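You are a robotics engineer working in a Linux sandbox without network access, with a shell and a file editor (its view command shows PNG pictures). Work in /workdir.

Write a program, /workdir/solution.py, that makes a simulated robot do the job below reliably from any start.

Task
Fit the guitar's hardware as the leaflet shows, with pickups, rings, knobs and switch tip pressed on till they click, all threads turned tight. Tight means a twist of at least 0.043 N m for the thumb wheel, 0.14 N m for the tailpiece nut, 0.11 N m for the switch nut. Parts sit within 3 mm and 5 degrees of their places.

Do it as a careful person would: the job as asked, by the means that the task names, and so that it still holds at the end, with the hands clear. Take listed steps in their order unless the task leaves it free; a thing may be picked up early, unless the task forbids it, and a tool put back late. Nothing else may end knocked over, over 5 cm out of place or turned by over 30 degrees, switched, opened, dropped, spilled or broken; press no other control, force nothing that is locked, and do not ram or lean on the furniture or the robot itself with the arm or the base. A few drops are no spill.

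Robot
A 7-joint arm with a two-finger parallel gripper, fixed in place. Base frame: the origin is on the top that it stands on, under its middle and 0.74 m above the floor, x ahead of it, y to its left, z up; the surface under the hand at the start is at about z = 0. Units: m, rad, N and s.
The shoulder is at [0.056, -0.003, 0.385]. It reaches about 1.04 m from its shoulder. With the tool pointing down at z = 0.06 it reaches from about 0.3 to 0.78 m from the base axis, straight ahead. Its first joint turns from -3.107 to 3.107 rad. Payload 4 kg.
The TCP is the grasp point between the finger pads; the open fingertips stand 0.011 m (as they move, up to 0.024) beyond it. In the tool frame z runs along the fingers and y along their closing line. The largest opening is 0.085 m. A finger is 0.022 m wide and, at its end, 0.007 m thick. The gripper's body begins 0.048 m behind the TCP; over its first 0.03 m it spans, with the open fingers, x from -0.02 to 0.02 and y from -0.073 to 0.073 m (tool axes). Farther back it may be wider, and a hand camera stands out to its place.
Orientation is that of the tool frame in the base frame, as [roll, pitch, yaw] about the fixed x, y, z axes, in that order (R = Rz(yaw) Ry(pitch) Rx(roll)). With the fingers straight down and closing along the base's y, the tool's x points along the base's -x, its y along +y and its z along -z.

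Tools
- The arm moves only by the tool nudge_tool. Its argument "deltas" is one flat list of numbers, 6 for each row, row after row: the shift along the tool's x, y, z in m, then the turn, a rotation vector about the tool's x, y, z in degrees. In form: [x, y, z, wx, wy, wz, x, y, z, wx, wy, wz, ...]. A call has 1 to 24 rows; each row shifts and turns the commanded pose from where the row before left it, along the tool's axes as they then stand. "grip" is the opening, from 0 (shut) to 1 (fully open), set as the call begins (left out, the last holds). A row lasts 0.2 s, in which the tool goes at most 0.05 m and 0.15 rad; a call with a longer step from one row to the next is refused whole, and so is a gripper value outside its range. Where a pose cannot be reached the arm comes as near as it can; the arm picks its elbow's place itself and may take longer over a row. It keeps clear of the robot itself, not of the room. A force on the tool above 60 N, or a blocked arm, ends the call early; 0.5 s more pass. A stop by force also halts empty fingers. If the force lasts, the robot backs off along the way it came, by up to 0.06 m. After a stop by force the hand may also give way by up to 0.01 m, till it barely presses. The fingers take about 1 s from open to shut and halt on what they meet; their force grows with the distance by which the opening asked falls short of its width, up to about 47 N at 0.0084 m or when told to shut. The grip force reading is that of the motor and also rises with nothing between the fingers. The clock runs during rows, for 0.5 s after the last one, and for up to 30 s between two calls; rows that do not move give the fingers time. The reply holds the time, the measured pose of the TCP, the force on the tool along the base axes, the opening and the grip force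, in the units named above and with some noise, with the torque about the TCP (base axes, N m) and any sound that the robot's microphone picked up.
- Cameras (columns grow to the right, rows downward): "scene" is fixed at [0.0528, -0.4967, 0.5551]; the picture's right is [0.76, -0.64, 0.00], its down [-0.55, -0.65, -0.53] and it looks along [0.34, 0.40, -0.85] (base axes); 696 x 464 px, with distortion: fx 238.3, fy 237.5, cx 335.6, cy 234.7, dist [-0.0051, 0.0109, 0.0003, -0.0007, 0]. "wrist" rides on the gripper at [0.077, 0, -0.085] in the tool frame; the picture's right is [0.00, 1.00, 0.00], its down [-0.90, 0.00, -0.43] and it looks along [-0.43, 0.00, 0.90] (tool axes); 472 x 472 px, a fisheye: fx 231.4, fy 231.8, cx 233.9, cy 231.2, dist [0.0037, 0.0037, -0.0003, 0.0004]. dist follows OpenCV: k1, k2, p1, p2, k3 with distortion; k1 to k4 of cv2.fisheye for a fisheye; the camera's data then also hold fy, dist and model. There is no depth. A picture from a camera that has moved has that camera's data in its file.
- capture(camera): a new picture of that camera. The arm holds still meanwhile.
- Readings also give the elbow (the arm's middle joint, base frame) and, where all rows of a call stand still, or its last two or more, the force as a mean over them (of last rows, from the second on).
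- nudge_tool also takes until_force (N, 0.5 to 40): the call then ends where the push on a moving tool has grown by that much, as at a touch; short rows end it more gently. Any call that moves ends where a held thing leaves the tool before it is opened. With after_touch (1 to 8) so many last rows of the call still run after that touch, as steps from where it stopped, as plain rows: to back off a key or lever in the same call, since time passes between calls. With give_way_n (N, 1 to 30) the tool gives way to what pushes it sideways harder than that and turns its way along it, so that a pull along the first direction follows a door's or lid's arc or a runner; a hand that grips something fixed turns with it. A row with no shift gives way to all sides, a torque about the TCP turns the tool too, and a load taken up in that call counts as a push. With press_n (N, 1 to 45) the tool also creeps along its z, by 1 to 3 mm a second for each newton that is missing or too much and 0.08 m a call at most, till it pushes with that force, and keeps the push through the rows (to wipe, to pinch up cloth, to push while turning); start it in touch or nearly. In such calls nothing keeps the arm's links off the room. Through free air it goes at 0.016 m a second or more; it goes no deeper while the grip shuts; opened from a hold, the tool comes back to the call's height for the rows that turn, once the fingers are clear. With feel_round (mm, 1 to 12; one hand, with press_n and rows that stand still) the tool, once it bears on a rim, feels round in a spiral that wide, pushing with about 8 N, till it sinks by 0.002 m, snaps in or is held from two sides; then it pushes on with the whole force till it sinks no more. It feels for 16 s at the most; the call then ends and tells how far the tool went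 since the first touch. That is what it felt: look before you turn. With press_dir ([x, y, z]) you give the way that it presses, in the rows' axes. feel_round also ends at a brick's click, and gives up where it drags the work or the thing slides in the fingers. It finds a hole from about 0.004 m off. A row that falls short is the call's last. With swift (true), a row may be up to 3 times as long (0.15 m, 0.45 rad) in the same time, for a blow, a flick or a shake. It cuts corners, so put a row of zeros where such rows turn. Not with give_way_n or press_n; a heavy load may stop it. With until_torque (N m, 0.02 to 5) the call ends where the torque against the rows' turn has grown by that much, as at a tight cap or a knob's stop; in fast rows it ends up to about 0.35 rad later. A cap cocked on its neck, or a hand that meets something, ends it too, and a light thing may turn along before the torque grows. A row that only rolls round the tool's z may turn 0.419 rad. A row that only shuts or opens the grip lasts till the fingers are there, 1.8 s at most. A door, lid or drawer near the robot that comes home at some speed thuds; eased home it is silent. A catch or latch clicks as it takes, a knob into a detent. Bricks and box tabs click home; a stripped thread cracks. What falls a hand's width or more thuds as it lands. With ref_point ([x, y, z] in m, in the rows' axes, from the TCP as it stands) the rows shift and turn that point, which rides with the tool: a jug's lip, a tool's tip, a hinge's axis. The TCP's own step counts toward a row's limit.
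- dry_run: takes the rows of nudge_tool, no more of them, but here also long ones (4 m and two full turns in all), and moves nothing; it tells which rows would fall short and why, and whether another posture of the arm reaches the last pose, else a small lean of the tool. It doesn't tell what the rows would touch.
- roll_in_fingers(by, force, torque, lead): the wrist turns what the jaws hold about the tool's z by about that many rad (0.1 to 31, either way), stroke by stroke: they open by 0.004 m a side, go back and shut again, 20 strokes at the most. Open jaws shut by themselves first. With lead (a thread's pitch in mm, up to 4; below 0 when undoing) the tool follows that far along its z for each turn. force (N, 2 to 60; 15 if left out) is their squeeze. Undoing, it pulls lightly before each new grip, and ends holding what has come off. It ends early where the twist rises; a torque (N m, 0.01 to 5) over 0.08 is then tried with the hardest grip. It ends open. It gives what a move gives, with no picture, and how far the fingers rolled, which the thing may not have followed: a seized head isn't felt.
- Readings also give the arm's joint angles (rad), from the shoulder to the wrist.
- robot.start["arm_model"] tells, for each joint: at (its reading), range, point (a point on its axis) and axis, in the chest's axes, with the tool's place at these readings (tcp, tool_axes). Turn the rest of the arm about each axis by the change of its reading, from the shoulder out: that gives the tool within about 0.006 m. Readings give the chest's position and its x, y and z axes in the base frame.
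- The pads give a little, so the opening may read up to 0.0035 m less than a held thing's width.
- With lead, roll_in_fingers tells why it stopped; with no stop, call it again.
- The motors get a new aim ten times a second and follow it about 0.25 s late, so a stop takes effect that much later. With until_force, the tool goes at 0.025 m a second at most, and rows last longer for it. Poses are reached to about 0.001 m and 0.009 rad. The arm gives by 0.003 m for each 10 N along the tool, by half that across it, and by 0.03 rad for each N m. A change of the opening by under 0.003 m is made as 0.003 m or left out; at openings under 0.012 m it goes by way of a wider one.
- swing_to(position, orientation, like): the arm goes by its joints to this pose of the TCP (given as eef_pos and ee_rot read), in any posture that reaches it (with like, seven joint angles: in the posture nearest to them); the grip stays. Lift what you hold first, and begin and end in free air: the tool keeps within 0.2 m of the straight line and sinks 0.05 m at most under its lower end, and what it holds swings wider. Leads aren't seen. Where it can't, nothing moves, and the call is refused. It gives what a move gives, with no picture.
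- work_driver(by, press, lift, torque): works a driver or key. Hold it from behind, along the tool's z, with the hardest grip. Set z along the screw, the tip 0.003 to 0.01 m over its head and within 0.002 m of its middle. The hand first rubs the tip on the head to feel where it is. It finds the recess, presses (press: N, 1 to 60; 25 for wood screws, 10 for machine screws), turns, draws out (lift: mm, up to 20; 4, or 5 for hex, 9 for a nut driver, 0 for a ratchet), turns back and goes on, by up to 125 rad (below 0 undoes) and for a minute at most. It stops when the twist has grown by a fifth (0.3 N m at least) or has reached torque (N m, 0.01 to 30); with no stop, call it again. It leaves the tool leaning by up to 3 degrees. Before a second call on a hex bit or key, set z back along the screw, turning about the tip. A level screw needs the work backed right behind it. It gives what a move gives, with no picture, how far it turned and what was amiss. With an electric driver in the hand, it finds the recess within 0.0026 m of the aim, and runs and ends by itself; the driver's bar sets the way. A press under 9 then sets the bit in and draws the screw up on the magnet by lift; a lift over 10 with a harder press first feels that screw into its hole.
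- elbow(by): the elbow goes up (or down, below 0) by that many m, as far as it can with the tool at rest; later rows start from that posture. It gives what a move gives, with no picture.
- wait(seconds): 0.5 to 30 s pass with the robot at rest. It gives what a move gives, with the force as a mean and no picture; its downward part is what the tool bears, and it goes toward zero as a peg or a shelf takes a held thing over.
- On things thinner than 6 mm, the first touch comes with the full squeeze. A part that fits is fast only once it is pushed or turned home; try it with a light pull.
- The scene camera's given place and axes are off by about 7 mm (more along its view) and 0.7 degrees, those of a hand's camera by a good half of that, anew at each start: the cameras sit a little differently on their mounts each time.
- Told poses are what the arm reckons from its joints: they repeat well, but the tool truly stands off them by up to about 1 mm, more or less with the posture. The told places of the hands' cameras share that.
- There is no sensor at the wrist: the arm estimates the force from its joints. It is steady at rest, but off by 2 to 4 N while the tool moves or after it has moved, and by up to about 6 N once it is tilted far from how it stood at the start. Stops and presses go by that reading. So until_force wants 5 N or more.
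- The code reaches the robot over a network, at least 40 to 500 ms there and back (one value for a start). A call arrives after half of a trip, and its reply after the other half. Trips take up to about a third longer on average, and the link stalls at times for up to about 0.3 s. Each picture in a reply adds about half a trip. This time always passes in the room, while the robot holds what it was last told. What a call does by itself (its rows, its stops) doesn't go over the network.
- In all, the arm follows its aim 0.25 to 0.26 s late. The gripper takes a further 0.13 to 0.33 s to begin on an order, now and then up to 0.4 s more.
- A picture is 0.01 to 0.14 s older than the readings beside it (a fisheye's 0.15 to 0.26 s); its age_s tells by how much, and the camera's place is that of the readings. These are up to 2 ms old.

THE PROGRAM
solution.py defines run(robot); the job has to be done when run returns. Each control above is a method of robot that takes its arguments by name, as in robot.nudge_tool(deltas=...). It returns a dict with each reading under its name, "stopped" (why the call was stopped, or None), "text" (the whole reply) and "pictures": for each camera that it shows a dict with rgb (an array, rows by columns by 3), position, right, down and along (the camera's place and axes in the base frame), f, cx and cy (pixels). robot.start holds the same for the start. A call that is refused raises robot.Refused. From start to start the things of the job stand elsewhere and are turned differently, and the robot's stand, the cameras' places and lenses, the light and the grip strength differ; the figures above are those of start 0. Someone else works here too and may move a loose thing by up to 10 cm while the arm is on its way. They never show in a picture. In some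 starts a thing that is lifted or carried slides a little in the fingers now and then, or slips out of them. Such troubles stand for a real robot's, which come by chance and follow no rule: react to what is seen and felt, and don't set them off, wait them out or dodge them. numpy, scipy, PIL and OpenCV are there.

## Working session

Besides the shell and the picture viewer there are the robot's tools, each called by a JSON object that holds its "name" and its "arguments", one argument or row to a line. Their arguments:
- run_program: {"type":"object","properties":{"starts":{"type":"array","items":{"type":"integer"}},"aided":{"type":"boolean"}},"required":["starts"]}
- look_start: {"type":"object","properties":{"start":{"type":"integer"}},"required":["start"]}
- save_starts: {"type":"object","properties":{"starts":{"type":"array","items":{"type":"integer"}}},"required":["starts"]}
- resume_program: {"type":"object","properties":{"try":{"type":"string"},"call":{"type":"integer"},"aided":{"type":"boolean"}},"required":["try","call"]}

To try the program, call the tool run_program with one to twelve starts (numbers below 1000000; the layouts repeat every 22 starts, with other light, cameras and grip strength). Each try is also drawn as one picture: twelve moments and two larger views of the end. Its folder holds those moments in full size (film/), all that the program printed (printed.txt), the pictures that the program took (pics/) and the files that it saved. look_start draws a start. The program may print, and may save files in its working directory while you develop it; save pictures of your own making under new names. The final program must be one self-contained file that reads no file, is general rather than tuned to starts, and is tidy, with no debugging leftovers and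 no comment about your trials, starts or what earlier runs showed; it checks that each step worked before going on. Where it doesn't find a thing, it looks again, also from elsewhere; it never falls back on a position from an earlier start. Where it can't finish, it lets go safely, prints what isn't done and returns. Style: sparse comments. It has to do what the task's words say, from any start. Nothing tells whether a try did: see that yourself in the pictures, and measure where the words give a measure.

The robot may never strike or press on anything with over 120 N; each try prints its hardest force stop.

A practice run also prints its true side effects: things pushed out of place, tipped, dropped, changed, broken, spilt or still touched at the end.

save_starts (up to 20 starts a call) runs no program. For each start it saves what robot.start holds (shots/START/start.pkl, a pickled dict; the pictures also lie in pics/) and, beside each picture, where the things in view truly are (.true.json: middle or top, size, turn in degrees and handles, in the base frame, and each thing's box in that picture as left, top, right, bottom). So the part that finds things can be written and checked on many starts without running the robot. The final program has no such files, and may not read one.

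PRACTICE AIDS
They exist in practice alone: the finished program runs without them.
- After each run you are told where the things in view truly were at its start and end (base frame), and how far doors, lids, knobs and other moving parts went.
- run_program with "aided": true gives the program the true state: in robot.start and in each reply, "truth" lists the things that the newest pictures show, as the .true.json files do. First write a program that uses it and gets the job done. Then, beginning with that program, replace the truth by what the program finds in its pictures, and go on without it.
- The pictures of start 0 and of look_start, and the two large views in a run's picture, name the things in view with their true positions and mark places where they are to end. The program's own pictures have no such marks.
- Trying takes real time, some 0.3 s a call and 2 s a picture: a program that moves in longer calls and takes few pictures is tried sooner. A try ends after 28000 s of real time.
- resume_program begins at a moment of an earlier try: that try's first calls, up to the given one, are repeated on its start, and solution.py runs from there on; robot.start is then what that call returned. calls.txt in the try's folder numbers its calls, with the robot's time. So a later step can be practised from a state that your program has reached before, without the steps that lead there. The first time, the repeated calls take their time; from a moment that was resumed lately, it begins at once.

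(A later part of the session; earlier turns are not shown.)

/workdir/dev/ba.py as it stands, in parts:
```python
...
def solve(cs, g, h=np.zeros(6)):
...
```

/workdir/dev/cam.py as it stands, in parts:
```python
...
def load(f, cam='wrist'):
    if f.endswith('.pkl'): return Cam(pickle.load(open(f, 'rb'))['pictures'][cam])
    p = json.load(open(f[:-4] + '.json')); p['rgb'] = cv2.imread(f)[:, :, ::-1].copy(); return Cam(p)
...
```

View /workdir/tmp/a.png

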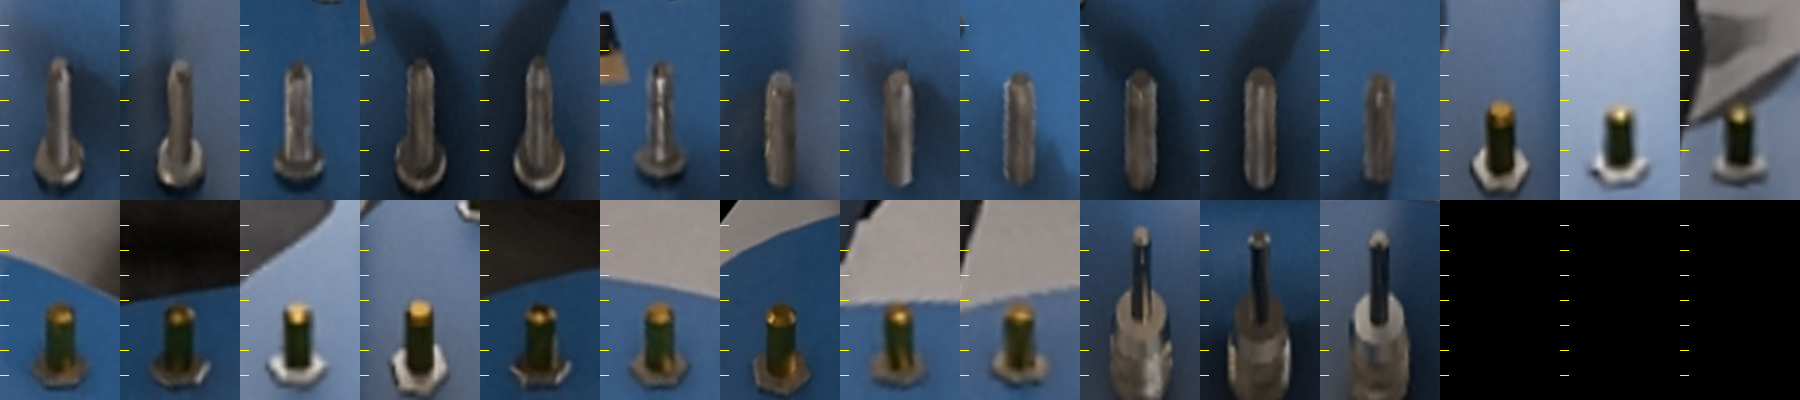

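```bash
cd /workdir
cat > dev/base.py <<'E'
import math, time, pickle, json
import numpy as np, cv2
from scipy.spatial.transform import Rotation as Rot
pi = math.pi
np.set_printoptions(suppress=True, linewidth=170)
def rpy(r): return Rot.from_euler('xyz', r).as_matrix()
def down(yaw, pitch=0.0):
    return Rot.from_euler('z', yaw).as_matrix() @ np.diag([-1., 1., -1.]) @ Rot.from_euler('y', -pitch).as_matrix()
def V(*a): return np.array(a, float)
class Kin:
    def __init__(s, start):
        m = start['arm_model']; C = np.array(start['chest axes']).T; c = np.array(start['chest position'])
        s.at = np.array(m['at']); s.lim = np.array(m['range'])
        s.pt = np.array(m['point']) @ C.T + c; s.ax = np.array(m['axis']) @ C.T
        s.ax /= np.linalg.norm(s.ax, axis=1, keepdims=True)
        s.tcp = C @ np.array(m['tcp']) + c; s.R0 = Rot.from_matrix(C @ np.array(m['tool_axes']).T).as_matrix()
    def fk(s, q):
        R = np.eye(3); t = np.zeros(3); P = []; A = []
        for i in range(7):
            p = R @ s.pt[i] + t; a = R @ s.ax[i]; P.append(p); A.append(a)
            M = cv2.Rodrigues(a * (q[i] - s.at[i]))[0]
            R = M @ R; t = M @ (t - p) + p
        return R @ s.tcp + t, R @ s.R0, np.array(P), np.array(A)
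    def ik(s, p, R, q0=None):
        if q0 is None:
            w = p - .31 * R[:, 2]
            az = math.atan2(w[1], w[0] - s.pt[0][0]); yaw = math.atan2(R[1, 1], R[0, 1]) - pi / 2
            q0 = [az, 0.4, 0, 1.8, 0, 0.9, (yaw - az) % (2 * pi) - pi]
        q = np.clip(np.array(q0, float), s.lim[:, 0], s.lim[:, 1])
        for _ in range(80):
            x, M, P, A = s.fk(q)
            e = np.r_[p - x, 0.3 * cv2.Rodrigues(R @ M.T)[0].ravel()]
            if np.linalg.norm(e) < 1e-4: break
            J = np.r_[np.cross(A, x - P).T, 0.3 * A.T]
            for _ in range(3):
                dq = J.T @ np.linalg.solve(J @ J.T + 1e-4 * np.eye(6), e)
                bad = ((q <= s.lim[:, 0]) & (dq < 0)) | ((q >= s.lim[:, 1]) & (dq > 0))
                if not bad.any(): break
                J[:, bad] = 0
            q = np.clip(q + dq * min(1, 0.3 / (np.abs(dq).max() + 1e-9)), s.lim[:, 0], s.lim[:, 1])
        return q, np.linalg.norm(e)
STD = ('time', 'eef_pos', 'ee_rot', 'contact_force', 'torque', 'opening', 'finger_force', 'joint angles', 'elbow', 'joints allow', 'chest')
class Arm:
    def __init__(s, robot):
        s.r = robot; s.n = 0; s.truth = []
        s.k = Kin(robot.start if 'arm_model' in robot.start else pickle.loads(bytes.fromhex(MODEL)))
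        s.take(robot.start if 'eef_pos' in robot.start else robot.wait(seconds=.5))
    def take(s, rep):
        s.rep = rep; s.p = np.array(rep['eef_pos']); s.R = rpy(rep['ee_rot']); s.cp, s.cR = s.p, s.R
        s.q = np.array(rep['joint angles']); return rep
    def say(s, tag, ref=None):
        r = s.rep; extra = [l for l in r['text'].split('\n') if not l.startswith(STD)]
        print(tag, 't', r['time'], 'p', ((s.p - (0 if ref is None else ref)) * 1000).round(1), 'F', r['contact_force'], 'Tz', r['torque'][2], 'w', r['opening'], r['finger_force'], extra)
    def rows(s, p0, R0, p1, R1, step=0.04, turn=0.14):
        rv = Rot.from_matrix(R0.T @ R1).as_rotvec()
        n = max(1, math.ceil(np.linalg.norm(p1 - p0) / step), math.ceil(np.linalg.norm(rv) / turn))
        out = []; R = R0
        for i in range(n):
            out.append(list(R.T @ (p1 - p0) / n) + list(np.degrees(rv / n)))
            R = R @ Rot.from_rotvec(rv / n).as_matrix()
        return out
    def send(s, rows, **kw):
        for i in range(0, len(rows), 24):
            rep = s.take(s.r.nudge_tool(deltas=[float(v) for r in rows[i:i + 24] for v in r], **kw))
            if rep['stopped']:
                if 'until_force' not in kw: print('STOP', rep['stopped'])
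                break
        return rep
    def go(s, p, R=None, step=0.04, turn=0.14, rest=0, **kw):
        R = s.cR if R is None else R; p = np.array(p, float)
        rep = s.send(s.rows(s.cp, s.cR, p, R, step, turn) + [[0] * 6] * rest, **kw)
        if not rep['stopped'] and 'press_n' not in kw and 'give_way_n' not in kw: s.cp, s.cR = p, R
        return rep
    def exact(s, p, R, tol=.00035):
        s.go(p, R, rest=2)
        for i in range(6):
            if np.linalg.norm((s.p - p)[:2]) < tol and abs(s.p[2] - p[2]) < .0007 and Rot.from_matrix(s.R.T @ R).magnitude() < .008: break
            s.cp, s.cR = s.p, s.R; s.go(p, R, rest=2)
        s.cp, s.cR = s.p, s.R
    def swing(s, p, R, grip=None):
        p = np.array(p, float); q, e = s.k.ik(p, R)
        if e > 1e-3: print('IK', p, e)
        q0 = s.q; n = max(1, int(np.abs(q - q0).max() / .1) + 1); rows = []; cp, cR = s.cp, s.cR
        for i in range(1, n + 1):
            x, M = s.k.fk(q0 + (q - q0) * i / n)[:2] if i < n else (p, R)
            rows += s.rows(cp, cR, x, M, .049, .149); cp, cR = x, M
        rep = s.send(rows, **({} if grip is None else {'grip': grip / .085}))
        if not rep['stopped']: s.cp, s.cR = p, R
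    def grip(s, w):
        cp, cR = s.cp, s.cR; s.send([[0] * 6], grip=w / .085); s.cp, s.cR = cp, cR; return s.rep['opening']
    def shot(s, name=None, cam='wrist'):
        cp, cR = s.cp, s.cR; s.take(s.r.wait(seconds=.5)); s.cp, s.cR = cp, cR
        rep = s.r.capture(camera=cam); rep['arm'] = s.rep; s.truth = rep.get('truth', [])
        pickle.dump(rep, open((name or 'g%02d' % s.n) + '.pkl', 'wb')); s.n += 1
        return rep
    def tell(s, name, ref=0):
        t = [t for t in s.truth if t['name'] == name]
        print('  truth', name, [(((np.array(x['centre']) - ref) * 1000).round(1).tolist(), x['yaw'], x['tilt']) for x in t]); return t
    def feel(s, n, mm=3, rows=3, **kw):
        return s.send([[0] * 6] * rows, press_n=n, feel_round=mm, **kw)
def inward(p): return math.atan2(-p[1], .06 - p[0])
E
python3 - <<'E'
import pickle
s=pickle.load(open('/workdir/shots/1/start.pkl','rb'))
d={k:s[k] for k in('arm_model','chest axes','chest position')}
open('/workdir/dev/base.py','a').write("MODEL=%r\n"%pickle.dumps(d).hex())
E
cat dev/base.py > solution.py; cat >> solution.py <<'E'
O = V(.3028, .0218, 0)
def run(robot):
    a = Arm(robot)
    R = down(pi); c = O + V(.09, .17, 0)
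    a.swing(c + V(0, 0, .15), R)
    for w in (.085, .06, .04, .025, .012, 0):
        a.grip(w); a.go(c + V(0, 0, .072), R)
        a.go(c + V(0, 0, .04), R, step=.002, until_force=6); a.say('touch %.3f' % w)
        a.take(robot.wait(seconds=.5)); a.say('  rest')
        a.go(c + V(0, 0, .08), R)
    a.go(c + V(0, 0, .15), R)
    w = V(.168, -.186, .0165); R = down(inward(w), .1); tcp = w - .024 * R[:, 2]
    a.swing(tcp + V(0, 0, .1), R, .04); a.exact(tcp + V(0, 0, .02), R); a.shot(); a.exact(tcp, R); a.say('at', tcp)
    a.grip(.012); a.say('grip'); a.go(tcp + V(0, 0, .1), R); a.shot(); a.tell('thumb wheel', a.p + .024 * a.R[:, 2])
    s = V(.40, -.26, .0012); R = down(inward(s), .1); tcp = s - .024 * R[:, 2]
    a.swing(tcp + V(0, 0, .1), R); a.exact(tcp + V(0, 0, .01), R); a.go(tcp, R, step=.003); a.say('set', tcp); a.grip(.035)
    a.go(tcp + V(0, 0, .03), R); a.shot(); t = a.tell('thumb wheel')
    s = V(*min(t, key=lambda t: np.linalg.norm(t['centre'] - s))['centre'][:2], .0008 + .024); R = down(inward(s))
    a.exact(s + V(0, 0, .01), R); a.exact(s, R); a.grip(.012); a.say('grip'); a.go(s + V(0, 0, .1), R); a.shot(); a.tell('thumb wheel', a.p + .024 * a.R[:, 2])
    b = O + V(.037, .15, .0432); R = down(inward(b))
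    a.swing(b + V(0, 0, .08), R); a.exact(b + V(0, 0, .024 + .026), R); a.say('over', b); a.shot()
    a.feel(8); a.say('feel', b); a.shot(); a.tell('thumb wheel', b)
    for i in range(4):
        a.take(robot.roll_in_fingers(by=12, lead=1.0, torque=.06)); a.say('roll', b); a.shot(); a.tell('thumb wheel', b)
E
```

```text
(no output)
```

{"name": "run_program", "arguments": {
  "starts": [1],
  "aided": true
}}

```text
start 1: the program ran to its end; ended at 269 s after 92 calls; force stops 0; side effects: none; picture: runs/007_start1/film.png
truly, at the start (base frame, m): guitar bridge middle [0.505, -0.174, 0.006], turned -14.0 degrees; guitar tailpiece middle [0.472, -0.357, 0.006], turned -1.0 degrees; switch plate middle [0.168, -0.235, 0.018], turned 90.0 degrees; guitar pickup middle [0.164, 0.43, 0.013], turned -82.0 degrees; pickup ring middle [0.403, -0.17, 0.004], turned -2.0 degrees; guitar pickup middle [0.4, 0.493, 0.013], turned 107.0 degrees; pickup ring middle [0.398, -0.342, 0.004], turned 6.0 degrees; thumb wheel middle [0.168, -0.135, 0.019], turned -90.0 degrees; tailpiece nut middle [0.106, -0.218, 0.007], turned -175.0 degrees; thumb wheel middle [0.168, -0.186, 0.019], turned -87.0 degrees; tailpiece nut middle [0.03, -0.324, 0.007], turned -10.0 degrees; volume knob middle [0.233, -0.135, 0.008], turned -90.0 degrees; volume knob middle [0.103, -0.448, 0.008], turned -146.0 degrees; tone knob middle [0.327, -0.202, 0.008], turned -92.0 degrees; tone knob middle [0.231, -0.212, 0.008], turned -82.0 degrees; switch nut middle [0.168, -0.284, 0.02], turned -102.0 degrees
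truly, at the end (base frame, m): guitar bridge middle [0.505, -0.174, 0.006], turned -14.0 degrees; guitar tailpiece middle [0.472, -0.357, 0.006], turned -1.0 degrees; switch plate middle [0.168, -0.235, 0.018], turned 90.0 degrees; guitar pickup middle [0.164, 0.43, 0.013], turned -82.0 degrees; pickup ring middle [0.403, -0.17, 0.004], turned -2.0 degrees; guitar pickup middle [0.4, 0.493, 0.013], turned 107.0 degrees; pickup ring middle [0.398, -0.342, 0.004], turned 6.0 degrees; thumb wheel middle [0.168, -0.135, 0.019], turned -90.0 degrees; tailpiece nut middle [0.106, -0.218, 0.007], turned -175.0 degrees; thumb wheel middle [0.34, 0.171, 0.05], turned 8.0 degrees; tailpiece nut middle [0.03, -0.324, 0.007], turned -10.0 degrees; volume knob middle [0.233, -0.135, 0.008], turned -90.0 degrees; volume knob middle [0.103, -0.448, 0.008], turned -146.0 degrees; tone knob middle [0.327, -0.202, 0.008], turned -92.0 degrees; tone knob middle [0.231, -0.212, 0.008], turned -82.0 degrees; switch nut middle [0.168, -0.284, 0.02], turned -102.0 degrees
along as the tool got"]
  rest t 45.2 p [392.7 191.6  66.9] F [-1.5, -0.7, 0.0] Tz 0.12 w 0.0 34.2 ['mean force: [-1.32, -0.78, 0.03]']
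at t 58.5 p [-0. -0.  0.] F [-0.4, -1.5, -0.3] Tz -0.07 w 0.04 0.1 ['mean force: [-0.35, -1.45, -0.29]']
grip t 60.7 p [ 169.1 -188.    40.4] F [-0.4, -1.6, -0.1] Tz -0.08 w 0.0189 45.9 ['mean force: [-0.31, -1.55, -0.08]']
  truth thumb wheel [([0.3, 50.4, -98.0], -90.0, 0), ([-0.7, 0.4, 3.0], -87.0, 0)]
set t 74.6 p [0.4 0.2 0.1] F [-1.9, -0.6, -0.4] Tz 0.15 w 0.0189 46.0 []
  truth thumb wheel [([168.0, -135.0, 19.0], -90.0, 0), ([400.0, -260.0, 3.0], -64.0, 0)]
grip t 91.2 p [ 400.  -259.4   25. ] F [-0.9, 1.8, -1.3] Tz 0.02 w 0.0189 46.2 ['mean force: [-0.95, 1.93, -1.28]']
  truth thumb wheel [([-231.9, 125.2, -81.4], -90.0, 0), ([0.1, -0.8, 2.6], -63.0, 0)]
over t 106.7 p [ 0.3 -0.2 50.4] F [-1.1, -2.3, -0.9] Tz -0.01 w 0.0189 45.8 ['mean force: [-1.09, -2.26, -0.92]']
STOP stopped in row 3: it sank and bears again, or is held from two sides; the commanded pose is now the measured one
feel t 116.1 p [-0.3 -0.3 31.8] F [-0.8, -1.3, -0.2] Tz 0.28 w 0.0189 45.7 ['mean force: [-2.58, -1.75, 5.64]', 'the tool went since the first touch: [-0.0001, 0.0001, -0.0001]', 'stopped in row 3: it sank and bears again, or is held from two sides; the commanded pose is now the measured one']
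  truth thumb wheel [([-171.8, -306.8, -24.2], -90.0, 0), ([0.2, -0.8, 9.8], 6.0, 0)]
roll t 166.9 p [-0.4  0.  30.3] F [-2.5, -0.6, -2.6] Tz -0.03 w 0.0285 0.1 ['mean force: [-2.36, -0.24, -2.39]', 'fingers rolled: 12.008', 'strokes: 5']
  truth thumb wheel [([-171.8, -306.8, -24.2], -90.0, 0), ([0.2, -0.8, 8.8], 41.0, 0)]
roll t 227.7 p [ 0.  -1.4 27.9] F [-2.3, 1.0, 0.0] Tz -0.02 w 0.0285 0.1 ['mean force: [-2.24, 0.81, 0.02]', 'fingers rolled: 12.008', 'strokes: 5']
  truth thumb wheel [([-171.8, -306.8, -24.2], -90.0, 0), ([0.2, -0.8, 6.8], 79.0, 0)]
roll t 244.2 p [ 0.2 -0.6 27.6] F [-1.9, -0.1, -1.7] Tz 0.07 w 0.0285 0.0 ['mean force: [-1.94, -0.02, -1.66]', 'fingers rolled: 1.379', 'strokes: 3', 'stopped: the twist at the wrist rose to the torque asked for']
  truth thumb wheel [([-171.8, -306.8, -24.2], -90.0, 0), ([0.2, -0.8, 6.8], 8.0, 0)]
roll t 267.0 p [ 0.1 -0.2 27.3] F [-0.9, -2.5, -1.8] Tz 0.19 w 0.0289 0.0 ['mean force: [-0.94, -2.43, -1.75]', 'fingers rolled: 0.035', 'strokes: 2', 'stopped: the twist at the wrist rose to the torque asked for']
  truth thumb wheel [([-171.8, -306.8, -24.2], -90.0, 0), ([0.2, -0.8, 6.8], 8.0, 0)]
```

```bash
cd /workdir; head -12 runs/007_start1/printed.txt | cut -c1-330; tail -16 runs/007_start1/calls.txt
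```

```text
touch 0.085 t 12.5 p [393.7 191.5  54.1] F [0.8, -1.7, 2.5] Tz 0.08 w 0.0851 0.0 ["stopped in row 11: the force on the tool changed by as much as was asked; the commanded pose now lies on the row's line, as far along as the tool got"]
  rest t 13.7 p [393.6 191.5  54.1] F [0.4, -1.7, 2.4] Tz 0.1 w 0.0851 0.3 ['mean force: [0.6, -1.72, 2.29]']
touch 0.060 t 19.2 p [392.3 191.6  61.9] F [-2.9, -0.3, -0.7] Tz 0.03 w 0.0603 0.1 ["stopped in row 7: the force on the tool changed by as much as was asked; the commanded pose now lies on the row's line, as far along as the tool got"]
  rest t 20.4 p [392.4 191.7  61.9] F [-2.7, 0.0, -1.0] Tz 0.01 w 0.0603 0.0 ['mean force: [-2.73, -0.17, -0.9]']
touch 0.040 t 25.4 p [393.3 191.9  65.8] F [-2.3, -0.2, -2.6] Tz 0.09 w 0.0403 0.0 ["stopped in row 5: the force on the tool changed by as much as was asked; the commanded pose now lies on the row's line, as far along as the tool got"]
  rest t 26.6 p [392.5 191.8  65.5] F [-1.3, -0.4, -3.2] Tz 0.12 w 0.0403 0.0 ['mean force: [-1.45, -0.41, -3.11]']
touch 0.025 t 31.7 p [392.8 191.9  67.1] F [-1.1, -1.2, -2.0] Tz 0.19 w 0.0252 0.0 ["stopped in row 5: the force on the tool changed by as much as was asked; the commanded pose now lies on the row's line, as far along as the tool got"]
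  rest t 32.9 p [392.6 191.8  67.1] F [-1.6, -1.3, -2.3] Tz 0.2 w 0.0252 0.0 ['mean force: [-1.38, -1.24, -2.26]']
touch 0.012 t 37.9 p [393.6 191.9  67.6] F [-2.6, -0.4, -1.5] Tz 0.08 w 0.0126 0.1 ["stopped in row 5: the force on the tool changed by as much as was asked; the commanded pose now lies on the row's line, as far along as the tool got"]
  rest t 39.1 p [393.7 191.9  67.6] F [-2.5, -0.5, -1.7] Tz 0.07 w 0.0126 0.0 ['mean force: [-2.52, -0.43, -1.7]']
touch 0.000 t 44.0 p [392.8 191.6  66.9] F [-1.5, -0.9, 0.3] Tz 0.11 w 0.0 36.2 ["stopped in row 5: the force on the tool changed by as much as was asked; the commanded pose now lies on the row's line, as far along as the tool got"]
  rest t 45.2 p [392.7 191.6  66.9] F [-1.5, -0.7, 0.0] Tz 0.12 w 0.0 34.2 ['mean force: [-1.32, -0.78, 0.03]']
77 108.1 s capture
78 116.1 s nudge_tool
79 117.4 s wait
80 117.6 s capture
81 166.9 s roll_in_fingers
82 168.1 s wait
83 168.3 s capture
84 227.7 s roll_in_fingers
85 229.0 s wait
86 229.2 s capture
87 244.2 s roll_in_fingers
88 245.4 s wait
89 245.7 s capture
90 267.0 s roll_in_fingers
91 268.2 s wait
92 268.4 s capture
```

```bash
cd /workdir
cat > dev/exp.py <<'E'
def ext(w): return np.interp(w, [0, .012, .025, .04, .06, .085], [.0238, .0244, .0239, .0224, .0187, .0109])
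def pick(a, c, yaw, lean, w, zf, gap=.014, hard=.008):
    R = down(yaw, lean); tip = V(c[0], c[1], zf + .011 * abs(math.sin(lean))); tcp = tip - (ext(w)) * R[:, 2]
    tcp[:2] -= R[:2, 2] * -.003
    a.go([*a.cp[:2], max(a.cp[2], .15)]); a.swing([*tcp[:2], .15], R, w + gap); a.go(tcp + V(0, 0, .03), R); a.exact(tcp, R)
    a.grip(max(0, w - hard)); a.say('grip'); off = a.R.T @ (V(c[0], c[1], 0) - a.p)
    a.go([*tcp[:2], .15], R)
    return off
def over(a, t, off, yaw, lean, zb0, h):
    R = down(yaw, lean); tcp = V(t[0], t[1], .0432 + h - zb0) - R @ off
    a.swing([*tcp[:2], .16], R) if a.k.ik(V(*tcp[:2], .16), R)[1] < 1e-3 else print('IK?')
    a.exact(tcp, R); a.say('over', tcp); return tcp
def near(a, name, p):
    t = min([t for t in a.truth if t['name'] == name], key=lambda t: np.linalg.norm(np.array(t['centre'][:2]) - p[:2]))
    print('   truth', name, ((np.array(t['centre']) - V(p[0], p[1], .0432)) * 1000).round(1), t['yaw'], t['tilt'])
def dn(a): return [float(v) for v in a.cR.T @ V(0, 0, -1)]
def need(p, z=.07): return max(0, math.asin((.252 - math.hypot(p[0] - .06, p[1])) / .335))
E
cat dev/base.py dev/exp.py > solution.py; cat >> solution.py <<'E'
O = V(.3028, -.1782, 0)
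def run(robot):
    a = Arm(robot)
    for c, z, yaw, t in [(V(.168, -.335), .016, None, (-.037, .15)), (V(.181, -.370), .008, math.radians(49), (.037, .15))]:
        t = O + V(*t, 0); lean = need(t); print('lean', lean)
        off = pick(a, c, inward(c) if yaw is None else yaw, lean, .019, z + .0005)
        tcp = over(a, t, off, inward(t), lean, z, .024)
        a.feel(8, press_dir=dn(a)); a.say('feel', tcp); a.shot(); near(a, 'thumb wheel', t)
        for i in range(4):
            a.take(robot.roll_in_fingers(by=20, lead=.75, torque=.07)); a.say('roll', tcp); a.shot(); near(a, 'thumb wheel', t)
            if 'rose' in a.rep['text']: break
    t = O + V(0, .202, 0); lean = need(t) + .02
    off = pick(a, V(.509, -.322), math.radians(175 - 90), lean, .018, .002)
    tcp = over(a, t, off, pi, lean, 0, .022)
    a.feel(8, press_dir=dn(a)); a.say('feel', tcp); a.grip(.03); a.shot(); near(a, 'guitar tailpiece', t)
    for c, t in [(V(.002, -.467), (-.041, .202)), (V(.095, -.448), (.041, .202))]:
        t = O + V(*t, 0); lean = need(t); print('lean', lean)
        off = pick(a, c, inward(c), lean, .02, .003)
        tcp = over(a, t, off, inward(t), lean, 0, .022)
        a.feel(8, press_dir=dn(a)); a.say('feel', tcp); a.shot(); near(a, 'tailpiece nut', t)
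        for i in range(4):
            a.take(robot.roll_in_fingers(by=20, lead=1.0, torque=.2)); a.say('roll', tcp); a.shot(); near(a, 'tailpiece nut', t)
            if 'rose' in a.rep['text']: break
    a.go(a.cp + V(0, 0, .05)); a.shot()
E
cat > dev/pr.sh <<'E'
d=$(ls -d /workdir/runs/* | tail -1); cut -c1-${1:-260} $d/printed.txt | sed -e "s/'mean force: [^']*',\? \?//; s/; the commanded pose[^']*//" 
E
```

```text
(no output)
```

{"name": "run_program", "arguments": {
  "starts": [8],
  "aided": true
}}

```text
start 8: the program ran to its end; ended at 438 s after 146 calls; force stops 5, the hardest at 75 N; side effects: wj guitar was pushed out of place; picture: runs/008_start8/film.png
truly, at the start (base frame, m): guitar bridge middle [0.468, -0.38, 0.006], turned 1.0 degrees; guitar tailpiece middle [0.509, -0.322, 0.006], turned 175.0 degrees; switch plate middle [0.168, -0.435, 0.018], turned 90.0 degrees; guitar pickup middle [0.178, 0.333, 0.013], turned 27.0 degrees; pickup ring middle [0.403, -0.37, 0.004], turned -2.0 degrees; guitar pickup middle [0.363, 0.309, 0.013], turned 11.0 degrees; pickup ring middle [-0.001, -0.525, 0.004], turned -81.0 degrees; thumb wheel middle [0.168, -0.335, 0.019], turned -90.0 degrees; tailpiece nut middle [0.095, -0.448, 0.007], turned -25.0 degrees; thumb wheel middle [0.181, -0.37, 0.011], turned -90.0 degrees; tailpiece nut middle [0.002, -0.467, 0.007], turned -25.0 degrees; volume knob middle [0.233, -0.335, 0.008], turned -90.0 degrees; volume knob middle [0.295, -0.453, 0.008], turned -77.0 degrees; tone knob middle [0.226, -0.427, 0.008], turned -92.0 degrees; tone knob middle [0.298, -0.565, 0.008], turned -84.0 degrees; switch nut middle [0.168, -0.485, 0.02], turned -90.0 degrees
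truly, at the end (base frame, m): guitar bridge middle [0.492, -0.393, 0.006], turned -12.0 degrees; guitar tailpiece middle [0.515, -0.338, 0.006], turned -171.0 degrees; switch plate middle [0.168, -0.435, 0.018], turned 90.0 degrees; guitar pickup middle [0.178, 0.333, 0.013], turned 27.0 degrees; pickup ring middle [0.406, -0.438, 0.004], turned -14.0 degrees; guitar pickup middle [0.363, 0.309, 0.013], turned 11.0 degrees; pickup ring middle [-0.001, -0.525, 0.004], turned -81.0 degrees; thumb wheel middle [0.364, -0.127, 0.052], turned -123.0 degrees; tailpiece nut middle [0.095, -0.448, 0.007], turned -25.0 degrees; thumb wheel middle [0.181, -0.37, 0.011], turned -90.0 degrees; tailpiece nut middle [0.369, -0.075, 0.067], turned -151.0 degrees; volume knob middle [0.233, -0.335, 0.008], turned -90.0 degrees; volume knob middle [0.295, -0.453, 0.008], turned -77.0 degrees; tone knob middle [0.226, -0.427, 0.008], turned -92.0 degrees; tone knob middle [0.298, -0.565, 0.008], turned -84.0 degrees; switch nut middle [0.168, -0.485, 0.02], turned -90.0 degrees
 -4.  -4. ] F [-3.1, -0.8, 0.5] Tz 0.11 w 0.0196 47.7 ['stops so far: 2, the hardest at 73 N', 'fingers rolled: 0.0', 'strokes: 0', 'stopped: the wrist has no room to roll']
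   truth tailpiece nut [ 3.2 -2.8 23.8] -150.0 0
lean 0
STOP stopped in row 3: the force on the tool passed its limit at 60 N (the readings are from after the stop); the commanded pose is now the measured one
STOP stopped in row 1: the force on the tool passed its limit at 70 N (the readings are from after the stop); the commanded pose is now the measured one
grip t 394.3 p [270.4 -31.2  68.3] F [4.6, 15.0, 35.2] Tz 0.36 w 0.0184 38.6 ['mean force: [3.83, 15.27, 28.23]', 'stops so far: 4, the hardest at 73 N']
STOP stopped in row 2: the force on the tool passed its limit at 75 N (the readings are from after the stop); the commanded pose is now the measured one
STOP stopped in row 9: the held thing left the tool; the commanded pose is now the measured one
over t 408.0 p [ 0.2 -0.3  0.3] F [-0.1, -0.3, 0.5] Tz 0.17 w 0.0124 0.1 ['mean force: [-0.17, -0.28, 0.67]', 'stops so far: 5, the hardest at 75 N']
feel t 418.9 p [ -8.2   0.9 -80.8] F [-0.9, 0.2, 3.6] Tz 0.13 w 0.0124 0.0 ['mean force: [-1.9, -0.38, 4.91]', 'the tool went since the first touch: [-0.0087, 0.0019, -0.0524]', 'stops so far: 5, the hardest at 75 N']
   truth tailpiece nut [ 25.2 -98.8  23.8] -151.0 0
roll t 422.9 p [ -8.    0.3 -80.6] F [0.4, -0.1, 1.9] Tz 0.2 w 0.0 35.5 ['mean force: [0.43, -0.06, 1.95]', 'stops so far: 5, the hardest at 75 N', 'fingers rolled: 0.0', 'strokes: 0', 'stopped: the jaws are shut, and hold nothing']
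   truth tailpiece nut [ 25.2 -98.8  23.8] -151.0 0
roll t 426.7 p [ -8.    0.3 -80.6] F [0.5, -0.2, 2.1] Tz 0.19 w 0.0 35.7 ['mean force: [0.44, -0.07, 1.94]', 'stops so far: 5, the hardest at 75 N', 'fingers rolled: 0.0', 'strokes: 0', 'stopped: the jaws are shut, and hold nothing']
   truth tailpiece nut [ 25.2 -98.8  23.8] -151.0 0
roll t 430.4 p [ -8.    0.3 -80.6] F [0.3, -0.2, 2.1] Tz 0.2 w 0.0 35.9 ['mean force: [0.43, -0.07, 1.93]', 'stops so far: 5, the hardest at 75 N', 'fingers rolled: 0.0', 'strokes: 0', 'stopped: the jaws are shut, and hold nothing']
   truth tailpiece nut [ 25.2 -98.8  23.8] -151.0 0
roll t 434.1 p [ -8.    0.3 -80.6] F [0.4, -0.2, 1.9] Tz 0.2 w 0.0 35.6 ['mean force: [0.39, -0.07, 1.94]', 'stops so far: 5, the hardest at 75 N', 'fingers rolled: 0.0', 'strokes: 0', 'stopped: the jaws are shut, and hold nothing']
   truth tailpiece nut [ 25.2 -98.8  23.8] -151.0 0
```

```bash
cd /workdir && bash dev/pr.sh 230 | head -42
```

```text
lean 0.13255776268538244
grip t 13.2 p [ 169.  -337.7   41.4] F [0.7, -0.8, 1.7] Tz 0.25 w 0.0184 32.7 []
over t 22.6 p [ 0.2  0.3 -0. ] F [-0.6, -0.2, 0.9] Tz 0.16 w 0.0184 32.4 []
STOP stopped in row 3: it sank and bears again, or is held from two sides
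feel t 30.3 p [  0.3  -0.8 -17.1] F [-0.5, 0.7, 2.8] Tz 0.1 w 0.0184 32.6 ['the tool went since the first touch: [0.0001, -0.0003, -0.0004]', 'stopped in row 3: it sank and bears again, or is hel
   truth thumb wheel [ 0.2 -0.8  9.8] -24.0 0
roll t 75.6 p [ -0.2  -2.2 -12. ] F [0.1, -0.7, 1.6] Tz 0.12 w 0.0048 46.1 ['fingers rolled: 7.33', 'strokes: 3', 'stopped: the grip shut on nothing']
   truth thumb wheel [ 0.2 -0.8  8.8] -90.0 0
roll t 112.6 p [ -0.7  -1.8 -12. ] F [-3.1, 2.3, 1.6] Tz -0.01 w 0.0048 45.4 ['fingers rolled: 0.087', 'strokes: 6', 'stopped: the arm has no room for the strokes']
   truth thumb wheel [ 0.2 -0.8  8.8] -87.0 0
roll t 167.7 p [ -0.9  -1.7 -12.2] F [-1.1, -0.4, 1.4] Tz 0.08 w 0.0048 45.9 ['fingers rolled: 0.052', 'strokes: 6', 'stopped: the arm has no room for the strokes']
   truth thumb wheel [ 0.2 -0.8  8.8] -87.0 0
roll t 170.2 p [ -0.9  -1.7 -12.2] F [-1.5, -0.2, 1.7] Tz 0.07 w 0.0048 45.2 ['fingers rolled: 0.0', 'strokes: 0', 'stopped: the wrist has no room to roll']
   truth thumb wheel [ 0.2 -0.8  8.8] -87.0 0
lean 0
grip t 182.7 p [267.9 -30.2  80.4] F [0.5, -0.3, 0.9] Tz 0.03 w 0.0108 0.0 []
IK?
over t 189.9 p [267.5 -94.5 -54.4] F [0.4, -0.1, 1.1] Tz 0.04 w 0.0108 0.0 ['out of reach, approached as far as the arm can: row 1 (row 1: joint 4 at its end (1 is at the shoulder); short by 0.026 m and 0.14 rad)']
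feel t 202.7 p [267.5 -94.5 -54.4] F [0.3, -0.2, 0.9] Tz 0.03 w 0.0108 0.0 ['out of reach, approached as far as the arm can: row 1, 2, 3 (row 1: joint 4 at its end (1 is at the shoulder); short b
   truth thumb wheel [-73.8  -0.8   8.8] -87.0 0
roll t 205.8 p [267.3 -94.5 -54.4] F [-0.4, -0.6, 0.6] Tz 0.06 w 0.0048 46.1 ['fingers rolled: 0.0', 'strokes: 0', 'stopped: the wrist has no room to roll']
   truth thumb wheel [-73.8  -0.8   8.8] -87.0 0
roll t 208.3 p [267.3 -94.5 -54.4] F [-0.9, -0.7, 0.6] Tz 0.09 w 0.0048 46.0 ['fingers rolled: 0.0', 'strokes: 0', 'stopped: the wrist has no room to roll']
   truth thumb wheel [-73.8  -0.8   8.8] -87.0 0
roll t 210.8 p [267.3 -94.5 -54.4] F [-1.3, -0.5, 0.8] Tz 0.09 w 0.0048 45.3 ['fingers rolled: 0.0', 'strokes: 0', 'stopped: the wrist has no room to roll']
   truth thumb wheel [-73.8  -0.8   8.8] -87.0 0
roll t 213.3 p [267.3 -94.5 -54.4] F [-1.4, -0.5, 0.6] Tz 0.08 w 0.0048 45.9 ['fingers rolled: 0.0', 'strokes: 0', 'stopped: the wrist has no room to roll']
   truth thumb wheel [-73.8  -0.8   8.8] -87.0 0
STOP stopped in row 8: the force on the tool passed its limit at 73 N (the readings are from after the stop)
STOP stopped in row 4: the force on the tool passed its limit at 60 N (the readings are from after the stop)
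grip t 229.7 p [ 506.6 -328.4   36. ] F [1.7, -3.0, 46.0] Tz 0.06 w 0.0084 4.4 ['stops so far: 2, the hardest at 73 N']
STOP stopped in row 3: the held thing left the tool
over t 240.8 p [ 0.2  0.1 -0.3] F [0.8, 1.0, 2.0] Tz 0.29 w 0.0092 0.0 ['stops so far: 2, the hardest at 73 N']
feel t 260.8 p [  3.3  -2.2 -33.6] F [0.6, 2.2, 7.1] Tz 0.09 w 0.0092 0.1 ['the tool went since the first touch: [0.0029, -0.0021, -0.0001]', 'stops so far: 2, the hardest at 73 N']
   truth guitar tailpiece [ 190.2 -359.8  -37.2] 175.0 0
lean 0.14619597973089404
grip t 275.6 p [   1.5 -469.9   28.4] F [0.1, 0.3, 1.0] Tz 0.16 w 0.0196 47.8 ['stops so far: 2, the hardest at 73 N']
over t 284.5 p [0.3 0.1 0.1] F [-0.2, -0.2, 0.5] Tz 0.22 w 0.0196 48.3 ['stops so far: 2, the hardest at 73 N']
STOP stopped in row 3: it sank and bears again, or is held from two sides
feel t 292.2 p [ 2.2 -2.6 -3.9] F [0.3, 0.5, 1.9] Tz 0.16 w 0.0192 47.2 ['the tool went since the first touch: [0.0018, -0.003, -0.0003]', 'stops so far: 2, the hardest at 73 N', 'stopped in row 3
   truth tailpiece nut [ 3.2 -2.8 23.8] 82.0 0
roll t 333.8 p [ 3.4 -4.1 -4. ] F [-0.1, -0.5, 1.4] Tz -0.06 w 0.02 48.3 ['stops so far: 2, the hardest at 73 N', 'fingers rolled: 4.084', 'strokes: 7', 'stopped: the arm has no room for the strokes']
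```

```bash
cd /workdir
sed -i "s/if 'until_force' not in kw: print('STOP', rep\['stopped'\])/if not ('until_force' in kw or 'press_n' in kw): raise RuntimeError(rep['stopped'])/" dev/base.py
cat > dev/exp.py <<'E'
def ext(w): return np.interp(w, [0, .012, .025, .04, .06, .085], [.0238, .0244, .0239, .0224, .0187, .0109])
def need(p, r=.25): return max(0, math.asin((r - math.hypot(p[0] - .06, p[1])) / .335))
def rise(a):
    if a.p[2] < .14: a.go([*a.cp[:2], .14])
def pick(a, c, yaw, lean, w, zf, gap=.014, hard=.008):
    R = down(yaw, lean); tip = V(c[0], c[1], zf + .011 * abs(math.sin(lean))); tcp = tip - (ext(w)) * R[:, 2]
    tcp[:2] += R[:2, 2] * .003
    rise(a); a.swing([*tcp[:2], .14], R, w + gap); a.go(tcp + V(0, 0, .03), R); a.exact(tcp, R)
    a.grip(max(0, w - hard)); a.say('grip'); off = a.R.T @ (V(c[0], c[1], 0) - a.p)
    assert abs(a.rep['opening'] - w) < .003
    a.go([*tcp[:2], .14], R)
    return off
def over(a, t, off, yaw, lean, zb0, h, z0=.0432):
    R = down(yaw, lean); tcp = V(t[0], t[1], z0 + h - zb0) - R @ off
    a.swing([*tcp[:2], .14], R)
    a.exact(tcp, R); a.say('over', tcp); return tcp
def near(a, name, p):
    t = min([t for t in a.truth if t['name'] == name], key=lambda t: np.linalg.norm(np.array(t['centre'][:2]) - p[:2]))
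    print('   truth', name, ((np.array(t['centre']) - V(p[0], p[1], .0432)) * 1000).round(1), t['yaw'], t['tilt']); return t
def dn(a): return [float(v) for v in a.cR.T @ V(0, 0, -1)]
def screw(a, name, t, lead, torque, by=20):
    for i in range(4):
        a.take(a.r.roll_in_fingers(by=by, lead=lead, torque=torque)); a.say('roll', t); a.shot(); near(a, name, t)
        if 'rose' in a.rep['text']: break
        assert 'stopped' not in a.rep['text']
E
cat dev/base.py dev/exp.py > solution.py; cat >> solution.py <<'E'
O = V(.3028, .0218, 0); D = math.radians
def run(robot):
    a = Arm(robot)
    for c, z, t in [(V(.168, -.135), .016, (-.037, .15)), (V(.168, -.186), .016, (.037, .15))]:
        t = O + V(*t, 0); lean = need(c)
        off = pick(a, c, inward(c), lean, .019, z)
        tcp = over(a, t, off, inward(t), lean, z, .024)
        a.feel(8, press_dir=dn(a)); a.say('feel', tcp); a.grip(.03); a.go(a.cp + V(0, 0, .005))
        a.exact(t + V(0, 0, .0432 + .0055 + .024), down(inward(t))); screw(a, 'thumb wheel', t, .75, .07, 31)
    t = O + V(0, .202, 0)
    off = pick(a, V(.472, -.357), D(89), 0, .018, .002)
    a.shot()
    tcp = over(a, t, off, pi, 0, 0, .022)
    a.feel(8); a.say('feel', tcp); a.grip(.03); a.shot(); near(a, 'guitar tailpiece', t)
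    for c, t in [(V(.03, -.324), (-.041, .202)), (V(.106, -.218), (.041, .202))]:
        t = O + V(*t, 0); lean = need(c, .24)
        off = pick(a, c, inward(c), lean, .02, .003)
        tcp = over(a, t, off, inward(t), lean, 0, .022)
        a.feel(8, press_dir=dn(a)); a.say('feel', tcp); a.shot(); near(a, 'tailpiece nut', t)
        if lean:
            a.grip(.03); a.shot(); near(a, 'tailpiece nut', t); a.exact(a.p + .024 * a.R[:, 2] + V(0, 0, .024), down(inward(t)))
        screw(a, 'tailpiece nut', t, 1., .2)
    t = O + V(0, .15, 0)
    off = pick(a, V(.505, -.174), D(-14 + 90), 0, .014, .002)
    a.shot()
    tcp = over(a, t, off, pi, 0, 0, .024)
    a.feel(8); a.say('feel', tcp); a.grip(.026); a.shot(); near(a, 'guitar bridge', t)
    for c, yaw, v in [(V(.4, .493), 107 + 90, 0), (V(.164, .43), -82 - 90, .096)]:
        t = O + V(0, v, 0)
        off = pick(a, c, D(yaw), 0, .038, .017)
        a.shot()
        tcp = over(a, t, off, pi, need(t, .252), 0, .002)
        a.feel(8, press_dir=dn(a)); a.say('feel', tcp); a.shot(); near(a, 'guitar pickup', t)
        for n in (15, 25, 35, 45):
            a.send([[0] * 6] * 5, press_n=n, press_dir=dn(a)); a.say('press%d' % n, tcp)
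        a.grip(.044); a.shot(); near(a, 'guitar pickup', t)
    rise(a); a.shot()
E
```

```text
(no output)
```

{"name": "run_program", "arguments": {
  "starts": [1],
  "aided": true
}}

```text
start 1: the program crashed; ended at 930 s after 165 calls; force stops 0; side effects: none; picture: runs/009_start1/film.png
truly, at the start (base frame, m): guitar bridge middle [0.505, -0.174, 0.006], turned -14.0 degrees; guitar tailpiece middle [0.472, -0.357, 0.006], turned -1.0 degrees; switch plate middle [0.168, -0.235, 0.018], turned 90.0 degrees; guitar pickup middle [0.164, 0.43, 0.013], turned -82.0 degrees; pickup ring middle [0.403, -0.17, 0.004], turned -2.0 degrees; guitar pickup middle [0.4, 0.493, 0.013], turned 107.0 degrees; pickup ring middle [0.398, -0.342, 0.004], turned 6.0 degrees; thumb wheel middle [0.168, -0.135, 0.019], turned -90.0 degrees; tailpiece nut middle [0.106, -0.218, 0.007], turned -175.0 degrees; thumb wheel middle [0.168, -0.186, 0.019], turned -87.0 degrees; tailpiece nut middle [0.03, -0.324, 0.007], turned -10.0 degrees; volume knob middle [0.233, -0.135, 0.008], turned -90.0 degrees; volume knob middle [0.103, -0.448, 0.008], turned -146.0 degrees; tone knob middle [0.327, -0.202, 0.008], turned -92.0 degrees; tone knob middle [0.231, -0.212, 0.008], turned -82.0 degrees; switch nut middle [0.168, -0.284, 0.02], turned -102.0 degrees
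truly, at the end (base frame, m): guitar bridge middle [0.51, -0.101, 0.006], turned -13.0 degrees; guitar tailpiece middle [0.304, 0.222, 0.049], turned 90.0 degrees; switch plate middle [0.168, -0.235, 0.018], turned 90.0 degrees; guitar pickup middle [0.164, 0.43, 0.013], turned -82.0 degrees; pickup ring middle [0.403, -0.17, 0.004], turned -2.0 degrees; guitar pickup middle [0.4, 0.493, 0.013], turned 107.0 degrees; pickup ring middle [0.398, -0.342, 0.004], turned 6.0 degrees; thumb wheel middle [0.266, 0.171, 0.05], turned 3.0 degrees; tailpiece nut middle [0.344, 0.223, 0.062], turned -72.0 degrees; thumb wheel middle [0.34, 0.171, 0.05], turned 7.0 degrees; tailpiece nut middle [0.262, 0.223, 0.062], turned 124.0 degrees; volume knob middle [0.233, -0.135, 0.008], turned -90.0 degrees; volume knob middle [0.103, -0.448, 0.008], turned -146.0 degrees; tone knob middle [0.327, -0.202, 0.008], turned -92.0 degrees; tone knob middle [0.231, -0.212, 0.008], turned -82.0 degrees; switch nut middle [0.168, -0.284, 0.02], turned -102.0 degrees
to the torque asked for']
   truth tailpiece nut [ 0.2 -0.8 18.8] 126.0 0
roll t 656.4 p [-0.  -1.1 82.7] F [-1.6, -0.7, -2.5] Tz -0.06 w 0.0296 0.1 ['mean force: [-1.71, -0.63, -2.56]', 'fingers rolled: 0.0', 'strokes: 2', 'stopped: the twist at the wrist rose to the torque asked for']
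   truth tailpiece nut [ 0.2 -0.8 18.8] 124.0 0
grip t 683.0 p [ 106.  -218.9   27.3] F [-1.9, -3.1, -0.6] Tz -0.12 w 0.0196 46.0 ['mean force: [-1.81, -3.02, -0.87]']
over t 701.3 p [-0.  -0.8  0.1] F [-1.6, -0.6, -2.2] Tz -0.03 w 0.0196 45.8 ['mean force: [-1.57, -0.67, -2.14]']
feel t 708.7 p [-0.4 -0.3 -4.3] F [-2.4, -1.4, -1.8] Tz 0.11 w 0.0196 46.0 ['mean force: [-2.41, -2.53, 5.52]', 'the tool went since the first touch: [-0.0004, -0.0001, -0.0002]', 'stopped in row 3: it sank and bears again, or is held from two sides; the commanded pose is now the measured one']
   truth tailpiece nut [ 0.2 -0.8 23.8] -65.0 0
   truth tailpiece nut [ 0.2 -0.8 23.8] -65.0 0
roll t 788.2 p [-0.1 -1.  85.7] F [-0.4, -0.4, -1.8] Tz 0.02 w 0.0296 0.1 ['mean force: [-0.33, -0.48, -1.84]', 'fingers rolled: 16.406', 'strokes: 6']
   truth tailpiece nut [ 0.2 -0.8 21.8] 74.0 0
roll t 862.1 p [-0.5 -0.9 81.7] F [0.0, -0.5, -1.7] Tz 0.03 w 0.0296 0.1 ['mean force: [0.01, -0.56, -1.63]', 'fingers rolled: 15.708', 'strokes: 6']
   truth tailpiece nut [ 0.2 -0.8 18.8] -108.0 0
roll t 902.6 p [-0.5 -0.4 80.7] F [-0.3, -1.4, -1.2] Tz 0.05 w 0.0296 0.1 ['mean force: [-0.08, -1.41, -1.34]', 'fingers rolled: 5.166', 'strokes: 4', 'stopped: the twist at the wrist rose to the torque asked for']
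   truth tailpiece nut [ 0.2 -0.8 18.8] -70.0 0
roll t 916.4 p [-0.4 -0.5 80.7] F [-2.9, -0.2, -1.6] Tz 0.06 w 0.0296 0.0 ['mean force: [-2.85, -0.13, -1.6]', 'fingers rolled: 0.017', 'strokes: 2', 'stopped: the twist at the wrist rose to the torque asked for']
   truth tailpiece nut [ 0.2 -0.8 18.8] -72.0 0
grip t 929.9 p [ 505.1 -174.1   26.3] F [-2.5, -0.3, -0.6] Tz -0.05 w 0.0052 0.1 ['mean force: [-2.55, -0.34, -0.67]']
Traceback (most recent call last):
  File "solution.py", line 151, in run
    off = pick(a, V(.505, -.174), D(-14 + 90), 0, .014, .002)
  File "solution.py", line 112, in pick
    assert abs(a.rep['opening'] - w) < .003
           ^^^^^^^^^^^^^^^^^^^^^^^^^^^^^^^^
AssertionError
```

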